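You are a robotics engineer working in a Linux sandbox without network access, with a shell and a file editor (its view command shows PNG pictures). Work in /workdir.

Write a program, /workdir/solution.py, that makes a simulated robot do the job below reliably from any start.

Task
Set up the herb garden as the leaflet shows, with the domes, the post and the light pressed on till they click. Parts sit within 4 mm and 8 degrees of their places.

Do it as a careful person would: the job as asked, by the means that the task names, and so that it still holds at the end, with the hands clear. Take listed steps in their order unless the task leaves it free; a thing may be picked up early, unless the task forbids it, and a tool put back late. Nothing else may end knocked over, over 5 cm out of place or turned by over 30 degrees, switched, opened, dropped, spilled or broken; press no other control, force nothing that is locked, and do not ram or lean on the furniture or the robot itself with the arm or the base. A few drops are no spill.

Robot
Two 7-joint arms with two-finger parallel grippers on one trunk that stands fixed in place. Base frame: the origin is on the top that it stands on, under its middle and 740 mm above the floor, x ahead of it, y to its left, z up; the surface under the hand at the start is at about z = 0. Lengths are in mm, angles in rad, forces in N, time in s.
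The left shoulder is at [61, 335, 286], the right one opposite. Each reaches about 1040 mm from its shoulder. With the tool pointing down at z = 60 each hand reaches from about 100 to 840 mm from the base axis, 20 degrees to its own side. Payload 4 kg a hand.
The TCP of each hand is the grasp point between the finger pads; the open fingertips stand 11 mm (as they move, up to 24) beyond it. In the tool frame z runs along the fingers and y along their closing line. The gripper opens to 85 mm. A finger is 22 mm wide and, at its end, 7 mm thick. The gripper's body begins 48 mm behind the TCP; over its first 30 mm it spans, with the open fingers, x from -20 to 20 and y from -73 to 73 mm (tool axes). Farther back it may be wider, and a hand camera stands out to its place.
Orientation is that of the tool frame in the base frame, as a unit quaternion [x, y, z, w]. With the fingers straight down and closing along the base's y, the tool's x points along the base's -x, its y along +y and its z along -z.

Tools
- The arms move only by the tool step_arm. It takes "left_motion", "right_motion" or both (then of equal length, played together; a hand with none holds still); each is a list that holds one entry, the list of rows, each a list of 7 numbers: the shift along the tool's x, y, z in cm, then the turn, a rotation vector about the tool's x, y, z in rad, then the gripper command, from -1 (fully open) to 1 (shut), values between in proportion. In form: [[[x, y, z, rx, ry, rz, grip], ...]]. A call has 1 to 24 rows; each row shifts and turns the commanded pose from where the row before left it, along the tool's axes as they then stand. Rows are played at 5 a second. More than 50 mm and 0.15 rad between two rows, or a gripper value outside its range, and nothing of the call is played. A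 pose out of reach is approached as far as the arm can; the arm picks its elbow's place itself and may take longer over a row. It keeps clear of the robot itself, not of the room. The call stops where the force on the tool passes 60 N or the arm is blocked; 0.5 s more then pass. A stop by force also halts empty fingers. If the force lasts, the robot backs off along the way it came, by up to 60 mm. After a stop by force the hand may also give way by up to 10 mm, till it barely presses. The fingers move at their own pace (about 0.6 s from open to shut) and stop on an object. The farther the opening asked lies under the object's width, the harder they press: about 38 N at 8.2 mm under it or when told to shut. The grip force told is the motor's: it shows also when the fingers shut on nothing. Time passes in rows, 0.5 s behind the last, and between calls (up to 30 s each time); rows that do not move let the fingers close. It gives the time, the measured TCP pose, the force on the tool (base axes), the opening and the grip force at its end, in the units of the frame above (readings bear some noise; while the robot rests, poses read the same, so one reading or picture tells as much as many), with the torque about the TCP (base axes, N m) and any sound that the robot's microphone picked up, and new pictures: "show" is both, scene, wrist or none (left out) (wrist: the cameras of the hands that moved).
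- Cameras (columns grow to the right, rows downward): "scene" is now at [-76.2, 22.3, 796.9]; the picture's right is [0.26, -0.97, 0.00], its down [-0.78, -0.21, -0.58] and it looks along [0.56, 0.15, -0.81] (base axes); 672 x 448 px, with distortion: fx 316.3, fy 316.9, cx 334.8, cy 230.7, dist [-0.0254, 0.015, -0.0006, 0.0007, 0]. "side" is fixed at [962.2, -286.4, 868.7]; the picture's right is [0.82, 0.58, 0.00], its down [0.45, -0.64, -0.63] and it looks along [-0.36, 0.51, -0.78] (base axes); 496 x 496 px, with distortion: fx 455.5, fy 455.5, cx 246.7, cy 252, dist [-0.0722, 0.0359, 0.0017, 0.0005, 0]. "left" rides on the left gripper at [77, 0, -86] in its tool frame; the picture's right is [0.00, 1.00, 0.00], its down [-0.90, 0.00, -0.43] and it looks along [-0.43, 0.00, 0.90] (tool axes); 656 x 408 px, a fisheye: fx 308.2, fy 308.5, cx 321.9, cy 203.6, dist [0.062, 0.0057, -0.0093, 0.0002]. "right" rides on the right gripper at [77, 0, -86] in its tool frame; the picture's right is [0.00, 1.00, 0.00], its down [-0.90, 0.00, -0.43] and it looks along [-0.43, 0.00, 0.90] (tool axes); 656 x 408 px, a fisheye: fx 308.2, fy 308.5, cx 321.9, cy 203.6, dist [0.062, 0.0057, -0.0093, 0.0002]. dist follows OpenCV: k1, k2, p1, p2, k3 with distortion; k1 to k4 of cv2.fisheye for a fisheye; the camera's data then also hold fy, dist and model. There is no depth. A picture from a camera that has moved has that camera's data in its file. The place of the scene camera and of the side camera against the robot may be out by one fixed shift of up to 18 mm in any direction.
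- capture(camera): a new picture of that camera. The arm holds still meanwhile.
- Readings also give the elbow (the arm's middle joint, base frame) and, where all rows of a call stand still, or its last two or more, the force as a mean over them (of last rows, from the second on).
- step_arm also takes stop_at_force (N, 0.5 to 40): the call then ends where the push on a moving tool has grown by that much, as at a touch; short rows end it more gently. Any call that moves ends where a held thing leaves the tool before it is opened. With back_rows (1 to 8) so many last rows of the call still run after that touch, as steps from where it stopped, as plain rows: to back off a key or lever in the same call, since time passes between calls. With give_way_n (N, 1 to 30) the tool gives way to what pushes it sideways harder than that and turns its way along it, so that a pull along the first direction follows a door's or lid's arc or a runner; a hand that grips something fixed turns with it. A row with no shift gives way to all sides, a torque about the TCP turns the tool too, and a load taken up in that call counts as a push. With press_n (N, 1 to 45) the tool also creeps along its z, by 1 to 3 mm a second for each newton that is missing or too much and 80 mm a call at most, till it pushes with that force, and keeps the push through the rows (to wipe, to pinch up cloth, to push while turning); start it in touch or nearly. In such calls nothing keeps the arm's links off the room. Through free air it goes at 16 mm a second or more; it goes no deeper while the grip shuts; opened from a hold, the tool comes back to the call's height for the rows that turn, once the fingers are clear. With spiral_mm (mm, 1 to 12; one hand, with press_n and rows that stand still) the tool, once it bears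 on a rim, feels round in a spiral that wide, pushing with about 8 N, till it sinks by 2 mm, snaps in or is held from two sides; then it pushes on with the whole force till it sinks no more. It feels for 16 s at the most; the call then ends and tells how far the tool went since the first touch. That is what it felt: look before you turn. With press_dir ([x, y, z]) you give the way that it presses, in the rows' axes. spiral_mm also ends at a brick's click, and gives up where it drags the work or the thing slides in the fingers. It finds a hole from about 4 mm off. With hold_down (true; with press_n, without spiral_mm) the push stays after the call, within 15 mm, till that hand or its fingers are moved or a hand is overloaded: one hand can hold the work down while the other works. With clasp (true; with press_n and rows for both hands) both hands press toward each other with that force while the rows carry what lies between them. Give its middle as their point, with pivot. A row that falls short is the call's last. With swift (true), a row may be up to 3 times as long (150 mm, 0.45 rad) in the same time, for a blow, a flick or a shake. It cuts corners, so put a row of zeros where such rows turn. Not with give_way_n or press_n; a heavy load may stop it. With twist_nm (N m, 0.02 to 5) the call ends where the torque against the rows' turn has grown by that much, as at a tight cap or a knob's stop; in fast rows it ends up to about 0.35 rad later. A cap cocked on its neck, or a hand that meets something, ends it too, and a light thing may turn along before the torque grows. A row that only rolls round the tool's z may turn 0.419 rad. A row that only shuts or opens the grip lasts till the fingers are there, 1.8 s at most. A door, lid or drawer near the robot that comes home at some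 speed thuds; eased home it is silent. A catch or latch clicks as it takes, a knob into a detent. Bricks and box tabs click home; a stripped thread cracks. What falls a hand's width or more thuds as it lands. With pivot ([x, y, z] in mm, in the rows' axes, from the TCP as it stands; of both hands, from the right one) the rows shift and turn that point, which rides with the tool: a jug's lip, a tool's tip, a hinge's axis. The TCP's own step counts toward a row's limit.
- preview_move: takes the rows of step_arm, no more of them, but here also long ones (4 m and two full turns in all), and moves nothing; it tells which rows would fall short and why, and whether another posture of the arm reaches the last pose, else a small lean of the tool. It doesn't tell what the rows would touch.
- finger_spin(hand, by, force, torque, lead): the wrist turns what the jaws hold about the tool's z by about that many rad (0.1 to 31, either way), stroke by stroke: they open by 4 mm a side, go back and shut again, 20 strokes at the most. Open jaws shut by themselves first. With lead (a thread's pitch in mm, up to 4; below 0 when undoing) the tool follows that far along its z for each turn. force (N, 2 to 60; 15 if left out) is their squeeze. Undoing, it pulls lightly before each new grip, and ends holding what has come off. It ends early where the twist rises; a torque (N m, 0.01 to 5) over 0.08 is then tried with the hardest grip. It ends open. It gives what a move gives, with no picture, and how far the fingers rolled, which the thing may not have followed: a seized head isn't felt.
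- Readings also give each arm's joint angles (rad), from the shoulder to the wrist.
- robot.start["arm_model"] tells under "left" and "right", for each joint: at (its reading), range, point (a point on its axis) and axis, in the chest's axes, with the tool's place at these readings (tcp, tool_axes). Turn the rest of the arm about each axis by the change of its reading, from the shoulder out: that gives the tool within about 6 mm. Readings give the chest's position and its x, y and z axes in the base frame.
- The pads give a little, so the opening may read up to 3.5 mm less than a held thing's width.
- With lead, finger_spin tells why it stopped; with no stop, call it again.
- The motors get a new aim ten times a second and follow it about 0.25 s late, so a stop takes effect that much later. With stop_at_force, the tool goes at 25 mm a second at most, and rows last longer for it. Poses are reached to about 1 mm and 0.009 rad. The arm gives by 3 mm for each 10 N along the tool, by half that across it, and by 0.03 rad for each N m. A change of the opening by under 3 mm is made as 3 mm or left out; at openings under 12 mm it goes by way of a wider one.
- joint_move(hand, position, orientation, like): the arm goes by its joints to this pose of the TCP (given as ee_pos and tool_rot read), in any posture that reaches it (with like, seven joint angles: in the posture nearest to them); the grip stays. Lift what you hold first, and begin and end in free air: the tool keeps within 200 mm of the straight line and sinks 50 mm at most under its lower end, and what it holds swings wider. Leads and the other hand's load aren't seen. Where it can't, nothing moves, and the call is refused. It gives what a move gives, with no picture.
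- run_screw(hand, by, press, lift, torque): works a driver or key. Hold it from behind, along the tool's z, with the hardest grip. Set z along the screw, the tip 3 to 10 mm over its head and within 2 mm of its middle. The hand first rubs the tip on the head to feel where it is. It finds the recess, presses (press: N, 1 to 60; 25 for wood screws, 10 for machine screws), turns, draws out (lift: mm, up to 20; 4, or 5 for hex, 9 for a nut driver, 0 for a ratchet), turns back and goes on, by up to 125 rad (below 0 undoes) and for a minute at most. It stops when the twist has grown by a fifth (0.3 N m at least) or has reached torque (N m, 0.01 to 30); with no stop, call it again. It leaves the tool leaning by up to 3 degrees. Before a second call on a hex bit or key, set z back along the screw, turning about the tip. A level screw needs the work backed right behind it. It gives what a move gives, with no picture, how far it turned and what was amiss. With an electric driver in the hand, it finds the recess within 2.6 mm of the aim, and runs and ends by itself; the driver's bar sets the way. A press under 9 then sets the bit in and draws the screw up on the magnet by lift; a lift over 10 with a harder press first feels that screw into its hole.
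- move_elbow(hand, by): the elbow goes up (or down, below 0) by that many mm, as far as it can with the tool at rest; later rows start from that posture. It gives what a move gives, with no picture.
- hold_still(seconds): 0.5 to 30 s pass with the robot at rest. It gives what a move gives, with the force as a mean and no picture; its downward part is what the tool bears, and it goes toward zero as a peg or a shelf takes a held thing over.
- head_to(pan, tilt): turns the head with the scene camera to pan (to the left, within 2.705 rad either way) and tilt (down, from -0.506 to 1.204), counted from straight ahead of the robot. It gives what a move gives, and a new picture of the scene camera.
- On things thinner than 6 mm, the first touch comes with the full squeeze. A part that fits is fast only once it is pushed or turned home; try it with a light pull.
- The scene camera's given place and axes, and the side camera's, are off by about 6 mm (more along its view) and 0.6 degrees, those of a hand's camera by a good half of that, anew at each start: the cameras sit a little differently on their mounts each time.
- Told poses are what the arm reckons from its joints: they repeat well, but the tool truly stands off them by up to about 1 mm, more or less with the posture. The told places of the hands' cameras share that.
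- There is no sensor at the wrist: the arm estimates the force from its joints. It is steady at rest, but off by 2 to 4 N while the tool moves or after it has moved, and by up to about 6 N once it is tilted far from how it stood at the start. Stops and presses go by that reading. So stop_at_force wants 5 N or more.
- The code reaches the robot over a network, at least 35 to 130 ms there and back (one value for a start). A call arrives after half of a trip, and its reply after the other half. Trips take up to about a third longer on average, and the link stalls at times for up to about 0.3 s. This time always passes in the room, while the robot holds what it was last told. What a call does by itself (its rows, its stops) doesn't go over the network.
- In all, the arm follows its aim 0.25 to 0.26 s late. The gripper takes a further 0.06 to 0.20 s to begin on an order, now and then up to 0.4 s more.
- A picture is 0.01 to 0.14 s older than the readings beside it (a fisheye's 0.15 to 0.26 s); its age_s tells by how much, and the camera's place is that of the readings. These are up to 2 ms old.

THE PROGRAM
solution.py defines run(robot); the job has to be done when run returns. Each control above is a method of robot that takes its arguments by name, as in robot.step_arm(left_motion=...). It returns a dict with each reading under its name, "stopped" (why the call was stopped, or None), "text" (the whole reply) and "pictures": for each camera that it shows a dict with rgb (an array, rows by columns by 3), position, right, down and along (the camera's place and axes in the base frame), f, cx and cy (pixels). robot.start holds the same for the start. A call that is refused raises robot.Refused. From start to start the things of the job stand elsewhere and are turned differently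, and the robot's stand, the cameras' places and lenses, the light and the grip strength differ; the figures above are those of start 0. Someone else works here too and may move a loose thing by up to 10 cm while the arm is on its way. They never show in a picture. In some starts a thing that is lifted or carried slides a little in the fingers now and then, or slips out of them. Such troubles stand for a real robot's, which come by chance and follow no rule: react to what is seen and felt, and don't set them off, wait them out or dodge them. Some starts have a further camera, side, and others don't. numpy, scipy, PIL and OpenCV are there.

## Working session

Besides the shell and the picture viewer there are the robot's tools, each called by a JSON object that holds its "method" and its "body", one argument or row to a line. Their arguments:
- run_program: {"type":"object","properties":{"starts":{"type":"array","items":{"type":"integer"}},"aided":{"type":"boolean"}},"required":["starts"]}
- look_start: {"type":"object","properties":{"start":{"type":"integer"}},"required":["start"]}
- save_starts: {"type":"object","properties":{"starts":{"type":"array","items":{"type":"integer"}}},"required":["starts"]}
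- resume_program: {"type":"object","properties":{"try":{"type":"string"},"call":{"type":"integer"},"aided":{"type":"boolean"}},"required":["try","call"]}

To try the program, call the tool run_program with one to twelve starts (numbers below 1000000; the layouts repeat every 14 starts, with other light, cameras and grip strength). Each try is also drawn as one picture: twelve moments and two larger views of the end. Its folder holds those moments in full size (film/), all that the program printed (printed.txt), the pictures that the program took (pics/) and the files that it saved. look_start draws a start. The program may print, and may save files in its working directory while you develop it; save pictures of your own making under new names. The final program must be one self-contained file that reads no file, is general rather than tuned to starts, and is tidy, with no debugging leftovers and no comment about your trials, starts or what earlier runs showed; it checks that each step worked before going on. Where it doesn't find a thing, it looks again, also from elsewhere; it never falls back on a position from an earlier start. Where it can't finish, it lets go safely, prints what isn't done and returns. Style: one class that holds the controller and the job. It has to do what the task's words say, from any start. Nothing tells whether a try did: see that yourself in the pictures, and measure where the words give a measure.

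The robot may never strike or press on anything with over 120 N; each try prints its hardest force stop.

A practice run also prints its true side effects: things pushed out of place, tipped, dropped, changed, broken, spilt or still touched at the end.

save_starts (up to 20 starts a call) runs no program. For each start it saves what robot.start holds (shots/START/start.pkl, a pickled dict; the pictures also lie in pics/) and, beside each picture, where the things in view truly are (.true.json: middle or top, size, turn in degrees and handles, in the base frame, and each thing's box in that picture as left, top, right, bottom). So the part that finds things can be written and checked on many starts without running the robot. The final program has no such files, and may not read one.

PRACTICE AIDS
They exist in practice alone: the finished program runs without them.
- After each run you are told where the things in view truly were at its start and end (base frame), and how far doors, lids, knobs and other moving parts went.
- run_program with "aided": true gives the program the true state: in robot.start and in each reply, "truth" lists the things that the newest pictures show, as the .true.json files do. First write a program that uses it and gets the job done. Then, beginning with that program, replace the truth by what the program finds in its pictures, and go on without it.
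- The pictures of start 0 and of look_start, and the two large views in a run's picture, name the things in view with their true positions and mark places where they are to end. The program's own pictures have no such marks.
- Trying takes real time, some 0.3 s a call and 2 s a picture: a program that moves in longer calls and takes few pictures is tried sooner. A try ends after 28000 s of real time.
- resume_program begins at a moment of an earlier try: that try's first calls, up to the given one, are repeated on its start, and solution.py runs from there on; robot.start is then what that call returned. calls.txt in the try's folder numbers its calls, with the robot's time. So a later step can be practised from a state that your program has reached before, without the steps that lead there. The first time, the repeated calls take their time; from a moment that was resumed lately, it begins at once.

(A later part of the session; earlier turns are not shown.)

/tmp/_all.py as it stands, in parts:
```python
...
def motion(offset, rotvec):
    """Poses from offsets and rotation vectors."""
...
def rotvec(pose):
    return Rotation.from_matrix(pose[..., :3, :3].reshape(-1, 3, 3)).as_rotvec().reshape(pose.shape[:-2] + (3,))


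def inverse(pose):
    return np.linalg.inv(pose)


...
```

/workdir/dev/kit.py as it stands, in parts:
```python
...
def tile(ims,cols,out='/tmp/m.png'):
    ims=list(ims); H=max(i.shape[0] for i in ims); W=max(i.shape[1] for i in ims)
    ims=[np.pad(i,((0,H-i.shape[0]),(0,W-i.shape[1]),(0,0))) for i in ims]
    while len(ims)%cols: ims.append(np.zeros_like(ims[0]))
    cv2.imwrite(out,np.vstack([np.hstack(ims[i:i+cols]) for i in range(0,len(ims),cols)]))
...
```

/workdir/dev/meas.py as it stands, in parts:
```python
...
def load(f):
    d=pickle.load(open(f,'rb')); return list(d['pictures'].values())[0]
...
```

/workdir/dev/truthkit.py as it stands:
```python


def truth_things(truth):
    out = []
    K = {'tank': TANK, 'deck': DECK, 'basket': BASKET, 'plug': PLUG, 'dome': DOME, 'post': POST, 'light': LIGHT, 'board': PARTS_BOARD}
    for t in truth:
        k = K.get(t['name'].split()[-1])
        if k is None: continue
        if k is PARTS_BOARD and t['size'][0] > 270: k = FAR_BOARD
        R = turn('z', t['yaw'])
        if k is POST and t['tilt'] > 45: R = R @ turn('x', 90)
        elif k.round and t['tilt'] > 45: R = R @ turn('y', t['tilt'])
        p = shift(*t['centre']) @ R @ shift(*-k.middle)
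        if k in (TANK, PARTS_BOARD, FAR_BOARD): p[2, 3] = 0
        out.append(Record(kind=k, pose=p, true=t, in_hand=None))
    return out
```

```bash
cd /workdir && cat dev/src/e_plan.py dev/src/f_job.py
```

```text
    # ------------------------------------------------------------ choosing grips

    def usable_grips(self, part):
        """The grips of a kind of part whose open fingers come in without touching the part itself."""
        if part.name not in self.grip_lists:
            itself = [Record(kind=part, pose=np.eye(4))]
            wide = np.array([grip.wide for grip in part.grips])
            tools = np.array([grip.tool for grip in part.grips])
            gap = np.zeros(len(tools))
            for opening in np.unique(wide):
                chosen, points = wide == opening, self.hand_points(opening)
                gap[chosen] = np.min([self.gaps(tools[chosen] @ shift(z=-back), points, itself, 3.0)
                                      for back in (0, 15, 35)], 0)
            self.grip_lists[part.name] = [grip for grip, room in zip(part.grips, gap) if room > 1.0]
        return self.grip_lists[part.name]

    def reach_cost(self, tools, lift):
        """What it costs the arm to come to the tool poses along the fingers and from above."""
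        joints, miss = self.solve(tools)
        cost = self.strain(joints, miss) + self.distrust(tools)
        alive = np.isfinite(cost)
        for other in (tools @ shift(z=-APPROACH), shift(z=lift) @ tools):
            if alive.any():
                cost[alive] = np.maximum(cost[alive], self.strain(*self.solve(other[alive], joints[alive])))
        return cost, joints

    def rate(self, thing, tools, grips, lift, releasing=False):
        """What it costs to have the hand on the thing at the tool poses; infinite where it can't be."""
        openings = np.array([min(grip.width + 12, grip.wide) if releasing else grip.wide for grip in grips])
        sizes = np.c_[openings, [grip.width for grip in grips]]
        _, first, same = np.unique(np.c_[np.round(tools[:, :3].reshape(-1, 12), 2) + 0.0, sizes], axis=0,
                                   return_index=True, return_inverse=True)
        tools, sizes = tools[first], sizes[first]
        cost, joints = self.reach_cost(tools, lift)
        things = self.obstacles(thing)
        for opening, width in np.unique(sizes, axis=0):
            alive = np.flatnonzero(np.isfinite(cost) & (sizes == [opening, width]).all(1))
            wide, shut = self.hand_points(opening), self.hand_points(width)
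            for points, way, least in ((wide, lambda at: at, 0.7), (shut, lambda at: at, 0.7),
                                       (wide, lambda at: shift(z=8) @ at, 2.0),
                                       (wide, lambda at: at @ shift(z=-25), 2.0),
                                       (wide, lambda at: at @ shift(z=-APPROACH), 4.0),
                                       (shut, lambda at: shift(z=lift / 2) @ at, 2.0),
                                       (shut, lambda at: shift(z=lift) @ at, 4.0)):
                if len(alive):
                    room = self.room(way(tools[alive]), points, things)
                    cost[alive] += np.where(room < least, np.inf, (least > 1) * 0.7 * np.maximum(9 - room, 0))
                    alive = alive[room >= least]
        alive = np.isfinite(cost)
        if alive.any():
            cost[alive] += np.where(self.arm_room(joints[alive], things[:-1]) < 8, np.inf, 0)
        return cost[same.ravel()]

    def release_height(self, grip, pose, floor):
        """How far above the pose a thing must be let go for the fingers to stay over the floor."""
        lowest = apply(pose @ grip.hold, skin(finger_solids(grip.width)[::3], 3.0))[..., 2].min(-1)
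        return np.maximum(floor + 2 - lowest, 0)

    def fitting_costs(self, thing, grips, seats):
        """For each grip, the cost of fitting the thing with it and the best of the seat's equal poses."""
        floor = seats[0][2, 3] + thing.kind.ledge
        tools = np.concatenate([shift(z=self.release_height(grip, seats[0], floor)) @ seats @ grip.hold
                                for grip in grips])
        cost = self.rate(thing, tools, [grip for grip in grips for _ in seats], thing.kind.lead, True)
        cost = cost.reshape(len(grips), -1) + 0.5 * np.abs(self.elbow_up(tools)[:, 6]).reshape(len(grips), -1)
        return cost.min(1), cost.argmin(1)

    def picking_costs(self, thing, pose, grips):
        tools = pose @ np.array([grip.tool for grip in grips])
        return (self.rate(thing, tools, grips, LIFT) + [grip.cost for grip in grips]
                + 0.5 * np.abs(self.elbow_up(tools)[:, 6]) + lean(tools @ turn("x", 180)) / 25)

    def plan(self, thing, seats):
        """A grip, and either the seat that it leads to or a spot where the thing can be gripped anew."""
        grips = self.usable_grips(thing.kind)
        costs = self.picking_costs(thing, thing.pose, grips)
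        takes = [(cost, grip) for cost, grip in zip(costs, grips) if np.isfinite(cost)]
        if not takes:
            raise Setback("no grip reaches the " + thing.kind.name)
        direct = [(cost, grip) for cost, grip in takes if grip.fits]
        if direct:
            fitting, which = self.fitting_costs(thing, [grip for _, grip in direct], seats)
            total = fitting + [cost for cost, _ in direct]
            best = total.argmin()
            if np.isfinite(total[best]):
                return Record(grip=direct[best][1], seat=which[best], spot=None, cost=total[best])
        takes.sort(key=lambda take: take[0])
        return self.plan_spot(thing, seats, takes[:6])

    def plan_spot(self, thing, seats, takes):
        """The best spot to stand the thing on with one of the grips, so that another one can fit it."""
        finishing = [grip for grip in self.usable_grips(thing.kind) if grip.fits]
        fitting, _ = self.fitting_costs(thing, finishing, seats)
        finishing = [finishing[i] for i in np.argsort(fitting)[:6] if np.isfinite(fitting[i])]
        if not finishing:
            raise Setback("no grip reaches the seat of the " + thing.kind.name)
        spots, spot_costs = self.free_spots(thing)
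        pairs = [(spot, take) for take in range(len(takes)) for spot in range(len(spots))]
        tools = np.concatenate([spots @ grip.hold for _, grip in takes])
        joints = self.elbow_up(tools)
        rough = (self.strain(joints, apart(self.forward(joints)[0], tools)[0] / 10) + np.abs(joints[:, 6])
                 + np.concatenate([spot_costs + cost for cost, _ in takes]))
        order = np.argsort(rough)[:np.isfinite(rough).sum()]
        for first in range(0, min(len(order), 1500), 100):
            batch = order[first:first + 100]
            cost = rough[batch] + self.rate(thing, tools[batch], [takes[pairs[i][1]][1] for i in batch], LIFT, True)
            for index in np.argsort(cost)[:min(np.isfinite(cost).sum(), 12)]:
                spot, take = pairs[batch[index]]
                if self.picking_costs(thing, spots[spot], finishing).min() < 14:
                    return Record(grip=takes[take][1], seat=None, spot=spots[spot], cost=cost[index])
        raise Setback("no spot to set the " + thing.kind.name + " down")

    def free_spots(self, thing):
        """Upright poses on bare table or board with room around them, and a cost for each."""
        x, y, heading = (grid.ravel() for grid in np.meshgrid(np.arange(200, 900, 25), np.arange(-120, 340, 25),
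                                                              np.arange(0, 360, 20)))
        spots = shift(x, y, 0) @ turn("z", heading)
        foot = thinned(thing.kind.skin[thing.kind.skin[:, 2] < 1], 20.0)
        rim = np.vstack([foot + 10 * unit(foot - foot.mean(0)), foot])
        height = self.bare_height(apply(spots, rim))
        level = height[:, np.abs(rim[:, 0]) < 50].min(1) >= height.max(1)
        spots = shift(z=height[level].max(1)) @ spots[level]
        room = self.gaps(shift(z=40) @ spots, thinned(thing.kind.skin, 15.0), self.obstacles(thing), 40.0)
        room = np.minimum(room, 4 * self.gaps(shift(z=9) @ spots, rim, self.obstacles(thing), 10.0))
        way = sum(np.linalg.norm(spots[:, :2, 3] - other.pose[:2, 3], axis=1) for other in (thing, self.tank))
        return spots[room > 20], (way / 100 + (40 - room) / 4)[room > 20]

    # ------------------------------------------------------------ handling

    def rise(self):
        """Backs the hand out along its fingers and lifts it clear of the table."""
        if self.held is None and self.tool()[2, 3] < 150:
            self.line(self.tool() @ shift(z=-30), 10.0)
        lowest = apply(self.tool(), self.moving_points(85.0))[:, 2].min()
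        self.line(shift(z=max(145 - lowest, 30)) @ self.tool(), 15.0)

    def holding(self):
        return self.width() > max(self.grip.shut + 0.8, 2.0) and abs(self.width() - self.grip.width) < 9

    def expect_holding(self):
        if not self.holding():
            raise Setback("the " + self.held.kind.name + " slipped out")

    def sight(self, thing):
        """Looks at a thing that the hand is about to take."""
        view, before = self.look(), thing.pose
        self.check(view, thing)
        spin = 0.01 if thing.kind.round and lean(before) < 5 else 4
        if self.follow([thing], [view], (4, 4, 0.3, 0.3, 0.3, spin)) is False:
            self.lose(thing)
            raise Setback("moved: " + thing.kind.name)
        if np.linalg.norm(apply(thing.pose - before, [thing.kind.middle])) > 5:
            raise Setback("the " + thing.kind.name + " has shifted")

    def fetch(self, thing, grip):
        """Picks a thing up, looking at it twice on the way in."""
        self.opening, self.grip = grip.wide, grip
        self.travel(thing.pose @ grip.tool @ shift(z=-APPROACH))
        self.sight(thing)
        self.settle(thing.pose @ grip.tool @ shift(z=-22), tolerance=2.0)
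        self.sight(thing)
        goal = thing.pose @ grip.tool
        try:
            self.settle(goal)
            self.set_jaws(grip.shut)
            if not self.holding():
                raise Setback("the fingers missed the " + thing.kind.name)
        except Setback:
            self.set_jaws(grip.wide)
            self.lose(thing)
            raise
        self.held = thing
        thing.in_hand = shift(*(inverse(self.tool()) @ goal)[:3, 3] * [1, 0, 1]) @ inverse(grip.hold)
        self.expect_free(self.line(shift(z=LIFT) @ goal, 12.0))
        self.inspect()

    def inspect(self, least=0.35):
        """Looks at the held thing and past it; returns the garden's offset in that view."""
        view = self.look()
        self.expect_holding()
        self.fit_in_hand(view)
        return self.check(view, least=least)

    def let_go(self):
        thing, grip = self.held, self.grip
        thing.pose = self.tool() @ thing.in_hand
        self.set_jaws(min(grip.width + 12, grip.wide))
        self.held = None
        self.line(self.tool() @ shift(z=-APPROACH), 12.0)

    def set_down(self, spot):
        """Stands the held thing on a spot."""
        thing = self.held
        self.travel(shift(z=LIFT) @ spot @ inverse(thing.in_hand))
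        self.inspect()
        self.settle(shift(z=8) @ spot @ inverse(thing.in_hand), tolerance=2.0)
        if thing.kind is POST:
            self.inspect()
            self.settle(shift(z=8) @ spot @ inverse(thing.in_hand), tolerance=2.0)
        self.line(shift(z=-11) @ self.tool(), 3.0, stop_at_force=5)
        self.line(shift(z=0.4) @ self.tool())
        self.let_go()
        thing.pose = shift(*thing.pose[:2, 3], spot[2, 3]) @ turn("z", heading_of(thing.pose))
        if not self.follow([thing], [self.look()], (3, 3, 0.3, 0.3, 0.3, 3)):
            self.lose(thing)
            raise Setback("the " + thing.kind.name + " didn't stay")

    def press(self, force, rows, **options):
        """Pushes straight down; returns whether something clicked."""
        self.heard = ""
        self.play([self.tool()] * rows, press_n=force, press_dir=(-self.tool()[2, :3]).tolist(), **options)
        return "snap" in self.heard or "click" in self.heard

    def insert(self, seat, index):
        """Puts the held thing into its seat, presses it home and lets go."""
        thing, part = self.held, self.held.kind
        pose = self.seat_poses(seat)[index]
        self.travel(shift(z=part.lead) @ pose @ inverse(thing.in_hand))
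        offset = self.inspect(0.55)
        goal = offset @ pose @ inverse(thing.in_hand)
        tip = apply(thing.in_hand, [[0, SOCKET_Y * (part is LIGHT), 0]])[0]
        drop = float(self.release_height(Record(hold=inverse(thing.in_hand), width=self.grip.width), pose,
                                         pose[2, 3] + part.ledge))
        entered = drop + part.inside

        def height():
            return (apply(self.tool(), [tip]) - apply(goal, [tip]))[0, 2]

        self.settle(shift(z=part.entry + 6) @ goal, tip)
        self.line(shift(z=(drop or -3) - height()) @ self.tool(), 4.0, stop_at_force=7)
        if part.push:
            if height() > 3:
                thing.clicked = self.press(10, 8)
            if height() > entered and not thing.clicked:
                thing.clicked = self.press(12, 2, spiral_mm=4)
            for force in (part.push, min(part.push + 10, 45)) if part.button and height() < entered else ():
                thing.clicked = thing.clicked or self.press(force, 6)
            self.press(3, 4)
        if not thing.clicked:
            self.expect_holding()
            if height() > entered:
                self.line(shift(z=part.lead) @ goal, 10.0)
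                raise Setback("the " + part.name + " doesn't go in")
            self.check(self.look(), least=0.55)
        self.let_go()
        thing.pose = pose
        self.confirm(thing)

    def confirm(self, thing):
        """Makes sure that a part that has just been let go is in its seat."""
        view = self.look()
        offset = self.check(view, thing)
        thing.pose = offset @ thing.pose
        there = self.follow([thing], [view], IN_SEAT, 0.6)
        thing.pose = inverse(offset) @ thing.pose
        if not (there and self.take_seat(thing)):
            thing.clicked = False
            self.lose(thing)

    def press_from_above(self, thing):
        """Presses a part that is in its seat with the shut fingers till it clicks."""
        top = apply(thing.pose, [thing.kind.button])[0]
        heading, tilt = (grid.ravel() for grid in np.meshgrid(np.arange(0, 360, 15), [0, 10, 20]))
        tools = pointing(*top, heading, tilt) @ shift(z=-fingertip(0.0) - 1)
        cost = self.rate(thing, tools, [Record(width=0.0, wide=0.0)] * len(tools), LIFT) + tilt
        if not np.isfinite(cost).any():
            raise Setback("the " + thing.kind.name + " can't be pressed")
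        self.opening = 0.0
        self.travel(shift(z=LIFT) @ tools[cost.argmin()])
        tool = self.check(self.look()) @ tools[cost.argmin()]
        self.settle(shift(z=thing.kind.entry) @ tool)
        self.line(shift(z=-4) @ tool, 3.0, stop_at_force=6)
        thing.clicked = self.press(10, 6)
        if self.tool()[2, 3] < tool[2, 3] + thing.kind.inside:
            thing.clicked = thing.clicked or self.press(min(thing.kind.push + 10, 45), 8)
        self.press(3, 4)
        thing.clicked = thing.clicked or self.tool()[2, 3] < tool[2, 3] - 0.3
        self.line(shift(z=LIFT) @ self.tool(), 12.0)
        if not thing.clicked:
            self.unseat(thing)
            raise Setback("the " + thing.kind.name + " doesn't click")

    # ------------------------------------------------------------ the job

    def list_seats(self):
        """The places of the parts in the leaflet's order, each given on the part that carries it."""
        def seat(part, carrier, *offset):
            return Record(kind=part, carrier=carrier, offset=shift(*offset), thing=None)

        tank = Record(thing=self.tank)
        deck, post = seat(DECK, tank, 0, 0, 72), seat(POST, tank, 0, SOCKET_Y, 50)
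        baskets = [seat(BASKET, deck, x, 0, -29) for x in HOLES]
        return ([deck] + baskets + [seat(PLUG, basket, 0, 0, 3) for basket in baskets]
                + [seat(DOME, basket, 0, 0, 43) for basket in baskets] + [post, seat(LIGHT, post, 0, -SOCKET_Y, 182)])

    def seat_poses(self, seat):
        """All the poses that a part may have in a seat."""
        carrier = seat.carrier.thing.pose if seat.carrier.thing else self.seat_poses(seat.carrier)[0]
        turns = AROUND if seat.kind.round else (0, 180) if seat.kind is DECK else (0,)
        return carrier @ seat.offset @ turn("z", np.array(turns))

    def take_seat(self, thing):
        """Counts a thing as fitted if it is in a free seat; one that has yet to click may stand a little high."""
        for seat in self.seats:
            if seat.kind is thing.kind and seat.thing is None and seat.carrier.thing:
                poses = self.seat_poses(seat)
                pose = poses[apart(poses, thing.pose)[1].argmin()]
                error = inverse(pose) @ thing.pose
                foot = apply(error, [[0, SOCKET_Y * (thing.kind is LIGHT), 0]])[0] - [0, SOCKET_Y * (thing.kind is LIGHT), 0]
                high = thing.kind.entry if thing.kind.button else 3.5
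                if np.linalg.norm(foot[:2]) < 3.5 and -3.5 < foot[2] < high and lean(error) < 7 and (
                        thing.kind.round or abs(heading_of(error)) < 6):
                    seat.thing, thing.seated, thing.pose = thing, True, pose
                    self.garden_measured &= thing.kind is not DECK
                    return True
        return False

    def unseat(self, thing):
        """Takes a thing off the list of those fitted, so that it is looked for again."""
        next(seat for seat in self.seats if seat.thing is thing).thing = None
        thing.seated = thing.clicked = False
        self.lose(thing)

    def choose(self, part, seats):
        """The loose thing of a kind to take next, with its plan; the awkward ones go first."""
        plans, trouble = [], None
        for thing in sorted(self.of_kind(part), key=lambda thing: -lean(thing.pose)):
            if not thing.seated:
                try:
                    plans.append((thing, self.plan(thing, seats)))
                except Setback as setback:
                    trouble = setback
                if plans and plans[-1][1].spot is None:
                    return plans[-1]
        if not plans:
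            raise trouble
        return plans[0]

    def deliver(self, free, plan=None):
        """Takes the held thing to one of the free seats, or else to a spot where it can be gripped anew."""
        thing = self.held
        grip = Record(**{**vars(self.grip), "hold": inverse(thing.in_hand)})
        poses = np.concatenate([self.seat_poses(seat) for seat in free])
        if grip.fits and free[0].carrier.thing and (plan is None or plan.spot is None):
            cost, which = self.fitting_costs(thing, [grip], poses)
            if np.isfinite(cost[0]):
                number, index = divmod(which[0], len(poses) // len(free))
                return self.insert(free[number], index)
        self.set_down(self.plan_spot(thing, poses, [(0.0, grip)]).spot)

    def advance(self):
        """Does the next piece of the job; returns False once there is none."""
        if any(thing.pose is None for thing in self.things):
            self.search()
        if not self.garden_measured:
            views = self.measure_garden()
            if len(self.garden()) == 2:
                self.fit(self.garden(), views, [FLAT, FLAT], (2.5, 2))
            self.garden_measured = True
        for thing in self.things:
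            if not thing.seated and thing is not self.held:
                self.take_seat(thing)
            if thing.seated and thing is not self.tank and thing.kind.button and not thing.clicked:
                self.press_from_above(thing)
                return True
        part = self.held.kind if self.held else next((seat.kind for seat in self.seats if seat.thing is None), None)
        if part is None:
            return False
        if self.held is None and part is BASKET and not self.light_in_reach:
            part = LIGHT
        free = [seat for seat in self.seats if seat.kind is part and seat.thing is None]
        plan = None
        if self.held is None:
            thing, plan = self.choose(part, np.concatenate([self.seat_poses(seat) for seat in free]))
            if part is LIGHT and plan.spot is None and not free[0].carrier.thing:
                self.light_in_reach = True
                return True
            if part is LIGHT and plan.spot is None:
                self.measure_post()
            self.fetch(thing, plan.grip)
        self.deliver(free, plan)
        return True

    def measure_post(self):
        """Finds where the top of the fitted post is, which the light will hide."""
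        post = self.of_kind(POST)[0]
        views = self.look_from(self.vantages(apply(post.pose, [POST.button])[0] - [0, 0, 25], 3, 110.0))
        if not self.follow([thing for thing in self.garden() if thing is not post], views, STEADY):
            self.lose(self.tank)
            raise Setback("the tank has been moved")
        post.pose = self.seat_poses(self.seats[-2])[0]
        self.fit([post], views, [(0.5, 0.5, 0.5, 0.7, 0.7, 1.5)], (4, 2.5, 1.5, 1.5), [post.pose @ shift(z=15)])

    def recover(self):
        """Gets the hand clear after a setback, and gives up for lost what is no longer in it."""
        self.failed_aims += [self.aim] * (self.aim is not None)
        self.reply = self.robot.hold_still(seconds=1.0)
        if self.held and not self.holding():
            self.held.pose = self.tool() @ self.held.in_hand
            self.lose(self.held)
            self.held = None
            self.set_jaws(self.grip.wide)
        self.rise()

    def run(self):
        try:
            self.park_right_hand()
            self.survey()
            for _ in range(60):
                try:
                    if not self.advance():
                        break
                except (Setback, self.robot.Refused) as setback:
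                    print("Setback:", setback)
                    self.recover()
        except Stuck as stuck:
            print("Stopping:", stuck)
        self.finish()

    def finish(self):
        self.rise()
        undone = [seat.kind.name for seat in self.seats
                  if seat.thing is None or seat.kind.button and not seat.thing.clicked]
        print("Not done: " + ", ".join(undone) if undone else "The herb garden is set up.")


def run(robot):
    HerbGarden(robot).run()
```

```bash
cd /workdir && cat dev/dbg.py dev/kit.py dev/mk.sh dev/ed.py dev/lg.sh dev/show.py; ls runs | tail -20
```

```text
import pickle, time, traceback
np.set_printoptions(precision=1, suppress=True, linewidth=220)


class Dbg(HerbGarden):
    n = 0
    truth = []
    off = np.zeros(3)

    def say(self, *a):
        print('%6.1f' % self.reply['time_s'], *a)

    def state(self):
        return dict(things=[dict(name=t.kind.name, pose=t.pose, last=t.last, in_hand=t.in_hand, seated=t.seated, clicked=t.clicked) for t in self.things],
                    held=self.things.index(self.held) if self.held else None, mount=self.mount, gain=self.gain, table=self.table, reply={k: v for k, v in self.reply.items() if k != 'pictures'},
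                    seats=[self.things.index(s.thing) if s.thing else None for s in self.seats], grip=self.grip and vars(self.grip), opening=self.opening)

    def look(self):
        self.reply = self.robot.hold_still(seconds=0.5)
        if self.held:
            self.held.pose = self.tool() @ self.held.in_hand
        r = self.robot.capture(camera='left')
        self.truth = r.get('truth', [])
        pickle.dump(dict(pictures=r['pictures'], truth=self.truth, tool=self.tool(), w=self.width(), state=self.state()), open('v%03d.pkl' % self.n, 'wb'))
        v = self.make_view(r['pictures']['left'], self.tool(), self.width()); v.n = self.n; self.n += 1
        return v

    def cmp(self, t):
        if t.pose is None: return 'lost'
        c = apply(t.pose, [t.kind.middle])[0]
        s = '%s at %s tilt %.1f yaw %.1f' % (t.kind.name, c, lean(t.pose), heading_of(t.pose))
        m = [u for u in self.truth if u['name'].split()[-1] == t.kind.name.split()[-1]]
        if m:
            u = min(m, key=lambda u: np.linalg.norm(c - u['centre']))
            s += ' | err %s true tilt %d yaw %d' % (c - u['centre'] - self.off, u['tilt'], u['yaw'])
        return s

    def survey(self):
        t0 = time.time(); super().survey(); self.say('survey %.0fs' % (time.time() - t0), 'mount', self.mount[:3, 3], np.degrees(rotvec(self.mount)))
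        self.truth = self.robot.start.get('truth', [])
        m = [u for u in self.truth if 'tank' in u['name']]
        if m: self.off = apply(self.tank.pose, [TANK.middle])[0] - m[0]['centre']
        for t in self.things: self.say('  ', self.cmp(t))

    def find_missing(self, views):
        miss = [t for t in self.things if t.pose is None]; r = super().find_missing(views)
        self.say('find_missing', len(views), 'views up to v%d' % views[-1].n, r, [self.cmp(t) for t in miss] if len(miss) < 15 else [t.kind.name for t in miss if t.pose is None]); return r

    def follow(self, things, views, *a):
        thing = things[0]; b = thing.pose; a0 = self.agreement(things, views); r = super().follow(things, views, *a); d = apart(b, thing.pose)
        if r is False or not thing.seated or len(views) > 1 or self.target: self.say('  follow v%d' % views[-1].n, r, 'agree %.2f->%.2f/%.0f moved %s %.1f' % (a0[0], *self.agreement(things, views), (thing.pose - b)[:3, 3], d[1]), self.cmp(thing) if not thing.seated or len(views) > 1 else 'garden')
        return r

    def fit_in_hand(self, view):
        b = self.held.in_hand; r = super().fit_in_hand(view); m = self.held.in_hand @ inverse(b)
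        self.say('  in hand v%d agree %.2f/%.0f w %.1f' % (view.n, r, self.agreement([self.held], [view])[1], self.width()), m[:3, 3], np.degrees(rotvec(m)), self.cmp(self.held)); return r

    def fetch(self, thing, grip):
        T = thing.pose @ grip.tool
        self.say('FETCH', self.cmp(thing), 'grip at', grip.hold[:3, 3], 'lean %.0f head %.0f' % (180 - lean(T), heading_of(T)), 'w', grip.width); super().fetch(thing, grip)

    def set_down(self, spot):
        self.say('SETDOWN', spot[:3, 3], '%.0f' % heading_of(spot)); super().set_down(spot)

    def insert(self, seat, index):
        T = self.seat_poses(seat)[index] @ inverse(self.held.in_hand)
        self.say('INSERT', seat.kind.name, self.seats.index(seat), 'lean %.0f head %.0f' % (180 - lean(T), heading_of(T))); self.target = (seat, index)
        try: super().insert(seat, index)
        finally: self.target = None
    target = None

    def play(self, poses, hand='left', **o):
        r = super().play(poses, hand, **o)
        if 'press_n' in o or r or self.held and 'stop_at_force' in o:
            e = ''
            if self.target and self.held:
                tip = [[0, SOCKET_Y * (self.held.kind is LIGHT), 0]]; P = self.seat_poses(self.target[0])[self.target[1]]
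                e = 'off %s' % (apply(self.tool() @ self.held.in_hand, tip) - apply(P, tip))[0]
            self.say('    ', {k: v for k, v in o.items() if k != 'press_dir'}, e or self.tool()[:3, 3], 'F', self.force(), 'w', self.width(), self.heard, (r or '')[:90], ' '.join(l for l in self.reply['text'].splitlines() if 'spiral' in l or 'felt' in l)[:250])
        return r

    def press_from_above(self, thing):
        self.say('PRESS', self.cmp(thing)); super().press_from_above(thing); self.say('   clicked', thing.clicked)

    def measure_post(self):
        p = self.of_kind(POST)[0]; b = apply(p.pose, [POST.button])[0]; super().measure_post(); self.say('post top', b, '->', apply(p.pose, [POST.button])[0], self.cmp(p))

    def choose(self, part, seats):
        t0 = time.time(); pickle.dump(self.state(), open('plan%03d.pkl' % self.n, 'wb')); r = super().choose(part, seats); self.say('choose %.1fs cost %.1f' % (time.time() - t0, r[1].cost), 'spot' if r[1].spot is not None else ''); return r

    fails = 0
    def recover(self):
        self.fails += 1
        if self.fails > MAXFAIL: raise Stuck('debug limit')
        super().recover()


MAXFAIL = 5


def run(robot):
    import sys
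    pickle.dump({k: v for k, v in robot.start.items() if k != 'pictures'}, open('start.pkl', 'wb'))
    out = sys.stdout; sys.stdout = log = open('log.txt', 'w'); t0 = time.time()
    try: g = Dbg(robot); g.run()
    except Exception: traceback.print_exc(file=log)
    finally: sys.stdout = out; log.close()
    L = open('log.txt').read().splitlines()
    print('\n'.join([l[:110] for l in L[:-1] if l.startswith(('Setback', 'Stopping'))][:8] + L[-1:]), '| sim %.0f real %.0f' % (g.reply['time_s'], time.time() - t0))
import time,pickle,sys,json,glob,os
_P=sorted(glob.glob('/workdir/dev/src/*.py'))
_src=''.join(open(f).read() for f in _P)+open('/workdir/dev/truthkit.py').read()
open('/tmp/_all.py','w').write(_src); exec(compile(_src,'/tmp/_all.py','exec'))
np.set_printoptions(precision=2,suppress=True,linewidth=170)
def loadrun(d,names):
    st=pickle.load(open(d+'/start.pkl','rb')) if os.path.exists(d+'/start.pkl') else pickle.load(open('/workdir/shots/3/start.pkl','rb'))
    g=HerbGarden(Record(start=st)); g.views=[]; recs=[]
    for n in names:
        r=pickle.load(open(f'{d}/{n}.pkl','rb')); p=r['pictures']['left']
        if 'tool' in r: tool=r['tool']
        else:
            tool=np.eye(4); tool[:3,3]=r['pose'][0]; tool[:3,:3]=r['pose'][1]
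        g.views.append(g.make_view(p,tool,r.get('w',85))); recs.append(r)
    return g,recs
def bgr(view): return (255*(np.clip(view.image[:,:,::-1]/255,0,1))**0.75).astype(np.uint8).copy()
STARTS=[28,29,30,31,32,33,34,35,39,40,41]
def survey(s,names=None,mount=True):
    d=f'/workdir/runs/015_start{s}'
    g,recs=loadrun(d,names or [f's{i}' for i in range(13)])
    if mount:
        m=np.load(d+'/mount.npy'); g.mount=m if m.shape==(4,4) else motion(m[:3],np.radians(m[3:])); g.calibrated=True
    g.balance(g.views)
    for v in g.views: g.develop(v)
    seen=[]
    for r in [pickle.load(open(d+'/start.pkl','rb'))]+recs:
        for t in r['truth']:
            if not any(u['name']==t['name'] and np.linalg.norm(np.subtract(u['centre'],t['centre']))<15 for u in seen): seen.append(t)
    g.truth=truth_things(seen)
    return g

LAB={'wood':(90,160,210),'green':(40,140,40),'brown':(0,0,230),'blue':(255,160,0),'white':(255,255,255),'black':(120,0,120)}
def labels(v): return (sum(v.shares[k][...,None]*np.array(c) for k,c in LAB.items())*(.3+.7*v.clear[...,None])).astype(np.uint8)
def tile(ims,cols,out='/tmp/m.png'):
    ims=list(ims); H=max(i.shape[0] for i in ims); W=max(i.shape[1] for i in ims)
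    ims=[np.pad(i,((0,H-i.shape[0]),(0,W-i.shape[1]),(0,0))) for i in ims]
    while len(ims)%cols: ims.append(np.zeros_like(ims[0]))
    cv2.imwrite(out,np.vstack([np.hstack(ims[i:i+cols]) for i in range(0,len(ims),cols)]))
def overlay(g,v,things,scale=1,crop=None,reach=2.5,found=True):
    im=bgr(v); o=np.zeros(2)
    if crop is not None:
        P=np.vstack([project(v,apply(t.pose,t.kind.corners)) for t in crop]); lo=np.clip(P.min(0)-12,0,[640,390]).astype(int); hi=np.clip(P.max(0)+12,lo+8,[656,408]).astype(int)
        im=im[lo[1]:hi[1],lo[0]:hi[0]]; o=lo
        if scale>20: scale=scale/max(im.shape[:2])
    im=cv2.resize(im,None,fx=scale,fy=scale,interpolation=cv2.INTER_CUBIC)
    for t in things:
        f=g.match_edges(v,t,reach)
        if not f: continue
        px=project(v,f.points); n=unit(project(v,f.points+.1*unit(f.pull))-px)
        for p,nn,of,st,ol in zip(px,n,f.offset,f.strength,f.outline):
            q=lambda p: tuple(np.round(((p-o+.5)*scale-.5)*16).astype(int))
            cv2.circle(im,q(p),16,(0,0,255) if ol else (255,0,255),-1,cv2.LINE_AA,4)
            if found and st>.15: cv2.line(im,q(p),q(p+of*nn),(0,255,255),1,cv2.LINE_AA,4)
    return im
def twist(m): return np.r_[m[:3,3],np.degrees(rotvec(m))]
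def yaw(p): return np.degrees(np.arctan2(p[1,0],p[0,0]))
def centre(t): return apply(t.pose,[t.kind.middle])[0]
def restore(d,n):
    r=pickle.load(open(f'{d}/v{n:03d}.pkl','rb')); st=r['state']
    g=HerbGarden(Record(start=pickle.load(open(d+'/start.pkl','rb'))))
    g.mount,g.gain,g.table,g.reply,g.calibrated=st['mount'],st['gain'],st['table'],st['reply'],True
    for t,u in zip(g.things,st['things']):
        for k in ('pose','last','in_hand','seated','clicked'): setattr(t,k,u[k])
    g.held=g.things[st['held']] if st['held'] is not None else None
    for s,i in zip(g.seats,st['seats']): s.thing=g.things[i] if i is not None else None
    g.grip=Record(**st['grip']) if st['grip'] else None; g.opening=st['opening']
    return g,g.make_view(r['pictures']['left'],r['tool'],r['w']),r
def restore_plan(d,n):
    st=pickle.load(open(f'{d}/plan{n:03d}.pkl','rb'))
    g=HerbGarden(Record(start=pickle.load(open(d+'/start.pkl','rb'))))
    g.mount,g.gain,g.table,g.reply,g.calibrated=st['mount'],st['gain'],st['table'],st['reply'],True
    for t,u in zip(g.things,st['things']):
        for k in ('pose','last','in_hand','seated','clicked'): setattr(t,k,u[k])
    g.held=g.things[st['held']] if st['held'] is not None else None
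    for s,i in zip(g.seats,st['seats']): s.thing=g.things[i] if i is not None else None
    g.grip=Record(**st['grip']) if st['grip'] else None; g.opening=st['opening']
    return g
#!/bin/bash
cd /workdir; if [ "$1" = final ]; then cat dev/src/*.py > solution.py; else cat dev/src/*.py dev/dbg.py $@ > solution.py; fi; python -c "import solution"
def cut(f, a, b, new):
    p='/workdir/dev/src/'+f if '/' not in f else f; s=open(p).read(); i=s.index(a); j=s.index(b,i) if b else len(s)
    open(p,'w').write(s[:i]+new+s[j:])
def sub(f, a, b):
    p='/workdir/dev/src/'+f if '/' not in f else f; s=open(p).read(); assert s.count(a)==1,(f,a,s.count(a)); open(p,'w').write(s.replace(a,b))
#!/bin/bash
# lg.sh run pattern [before] [after] [max]
grep -v "follow.*True.*garden" /workdir/runs/$1*/log.txt | grep -v " choose " | sed 's/stopped in row \([0-9]*\) (left hand): the force on the tool changed.*/touch/' | grep -B${3:-6} -A${4:-3} -m${5:-1} -E "$2" | cut -c1-${W:-200}
exec(open('/workdir/dev/kit.py').read())
# usage: show.py run kind n1 n2 ... [full]
d=glob.glob('/workdir/runs/'+sys.argv[1]+'*')[0]; kind_=sys.argv[2]; ims=[]
full='full' in sys.argv; plain='plain' in sys.argv
for n in [int(a) for a in sys.argv[3:] if a.isdigit()]:
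    g,v,r=restore(d,n)
    T=[t for t in g.things if t.kind.name==kind_ and t.pose is not None]
    if g.held in T: g.fit_in_hand(v); T=[g.held]
    T=sorted(T,key=lambda t:np.linalg.norm(centre(t)-v.tool[:3,3]))[:1]
    if full: im=overlay(g,v,[] if plain else T,0.8)
    else:
        c=Record(kind=Record(corners=np.vstack([T[0].kind.corners+o for o in ([12,12,12],[-12,-12,-12],[12,-12,-12],[-12,12,12])])),pose=T[0].pose)
        im=overlay(g,v,[] if plain else T,400,crop=[c],found=False)
    cv2.putText(im,str(n),(4,16),0,.6,(0,255,255),2); ims.append(im)
tile(ims,2 if full else 3)
015_start32
015_start33
015_start34
015_start35
015_start39
015_start40
015_start41
016_start8
017_start8
018_start8
019_start8
020_start1
020_start8
021_start1
022_start1
022_start8
023_start0
023_start2
023_start3
023_start8
```

```bash
cd /workdir && cat > /tmp/a1.py <<'EOF'
exec(open('/workdir/dev/kit.py').read())
for d in ['runs/023_start8','runs/023_start2','runs/023_start3','runs/023_start0','runs/022_start1']:
    T=[];C=[];rep=[]
    for f in sorted(glob.glob(d+'/v*.pkl')):
        r=pickle.load(open(f,'rb')); p=r['pictures']['left']
        T.append(r['tool']); C.append(motion(p["position"], rotvec(np.c_[p["right"], p["down"], p["along"]]))); rep.append(r['state']['reply'])
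    T=np.array(T);C=np.array(C)
    X=inverse(T)@C
    print(d,len(T),'mean',X[:,:3,3].mean(0),'std',X[:,:3,3].std(0))
    R0=Rotation.from_matrix(X[:,:3,:3]).mean()
    dr=np.degrees((R0.inv()*Rotation.from_matrix(X[:,:3,:3])).as_rotvec())
    print('  rot mean',np.degrees(R0.as_rotvec()),'std',dr.std(0))
    # model: C_pos = T_pos + R c + b
    A=np.concatenate([T[:,:3,:3],np.tile(np.eye(3),(len(T),1,1))],2).reshape(-1,6); y=(C-T)[:,:3,3].ravel()
    s=np.linalg.lstsq(A,y,rcond=None)[0]; print('  c,b',s,'res',(A@s-y).reshape(-1,3).std(0))
    # add base-frame rotation + scale
    P=T[:,:3,3]
    def sk(p): return np.array([[0,-p[2],p[1]],[p[2],0,-p[0]],[-p[1],p[0],0]])
    A2=np.concatenate([T[:,:3,:3],np.tile(np.eye(3),(len(T),1,1)),np.array([-sk(p) for p in P])/1000],2).reshape(-1,9)
    s=np.linalg.lstsq(A2,y,rcond=None)[0]; print('  c,b,w',s,'res',(A2@s-y).reshape(-1,3).std(0))
print(r['pictures']['left'].keys())
print(rep[5].keys())
EOF
python /tmp/a1.py
```

```text
runs/023_start8 113 mean [ 75.99   0.27 -86.39] std [0.66 0.95 0.44]
  rot mean [-20.03 -20.05  88.4 ] std [0.08 0.06 0.07]
  c,b [ 76.82  -0.03 -86.08  -1.47   0.08   0.38] res [0.16 0.18 0.19]
  c,b,w [ 76.81  -0.04 -86.07  -1.44  -0.     0.41  -0.28  -0.06   0.07] res [0.16 0.18 0.18]
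runs/023_start2 114 mean [ 76.29  -0.44 -86.35] std [0.76 0.86 0.45]
  rot mean [-20.03 -19.96  88.37] std [0.08 0.06 0.06]
  c,b [ 76.79   0.01 -86.05  -0.86   1.04   0.39] res [0.16 0.19 0.18]
  c,b,w [ 76.78   0.02 -86.06  -0.81   1.     0.28   0.18  -0.12   0.13] res [0.16 0.19 0.18]
runs/023_start3 75 mean [ 76.59  -0.86 -86.31] std [0.9  1.09 0.54]
  rot mean [-19.95 -20.01  88.34] std [0.08 0.06 0.07]
  c,b [ 76.8    0.02 -86.13   0.37   1.66   0.43] res [0.16 0.16 0.18]
  c,b,w [ 76.79   0.02 -86.13   0.37   1.7    0.35   0.09  -0.11  -0.06] res [0.16 0.15 0.18]
runs/023_start0 130 mean [ 77.24   0.78 -86.5 ] std [1.01 0.97 0.63]
  rot mean [-20.02 -19.98  88.45] std [0.06 0.07 0.06]
  c,b [ 76.82  -0.02 -86.11   0.16  -1.75   0.41] res [0.17 0.15 0.15]
  c,b,w [ 76.83  -0.02 -86.11   0.16  -1.77   0.45   0.02   0.07   0.07] res [0.17 0.15 0.15]
runs/022_start1 91 mean [ 77.79   0.03 -86.34] std [0.54 0.64 0.42]
  rot mean [-19.99 -19.99  88.35] std [0.05 0.05 0.04]
  c,b [ 76.91  -0.01 -86.05   1.05  -0.68   0.3 ] res [0.15 0.17 0.17]
  c,b,w [ 76.9   -0.02 -86.03   1.09  -0.81   0.37  -0.47  -0.11   0.1 ] res [0.15 0.17 0.16]
dict_keys(['position', 'right', 'down', 'along', 'f', 'cx', 'cy', 'fy', 'dist', 'model', 'age_s', 'rgb'])
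dict_keys(['stopped', 'text', 'time_s', 'left_ee_pos', 'left_tool_rot', 'left_contact_force', 'left_mean force', 'left_wrist_torque', 'left_gripper_width', 'left_finger_force', 'left_joint angles', 'left_elbow', 'right_ee_pos', 'right_tool_rot', 'right_contact_force', 'right_mean force', 'right_wrist_torque', 'right_gripper_width', 'right_finger_force', 'right_joint angles', 'right_elbow', 'chest position', 'chest axes', 'head pan, tilt', 'truth'])
```

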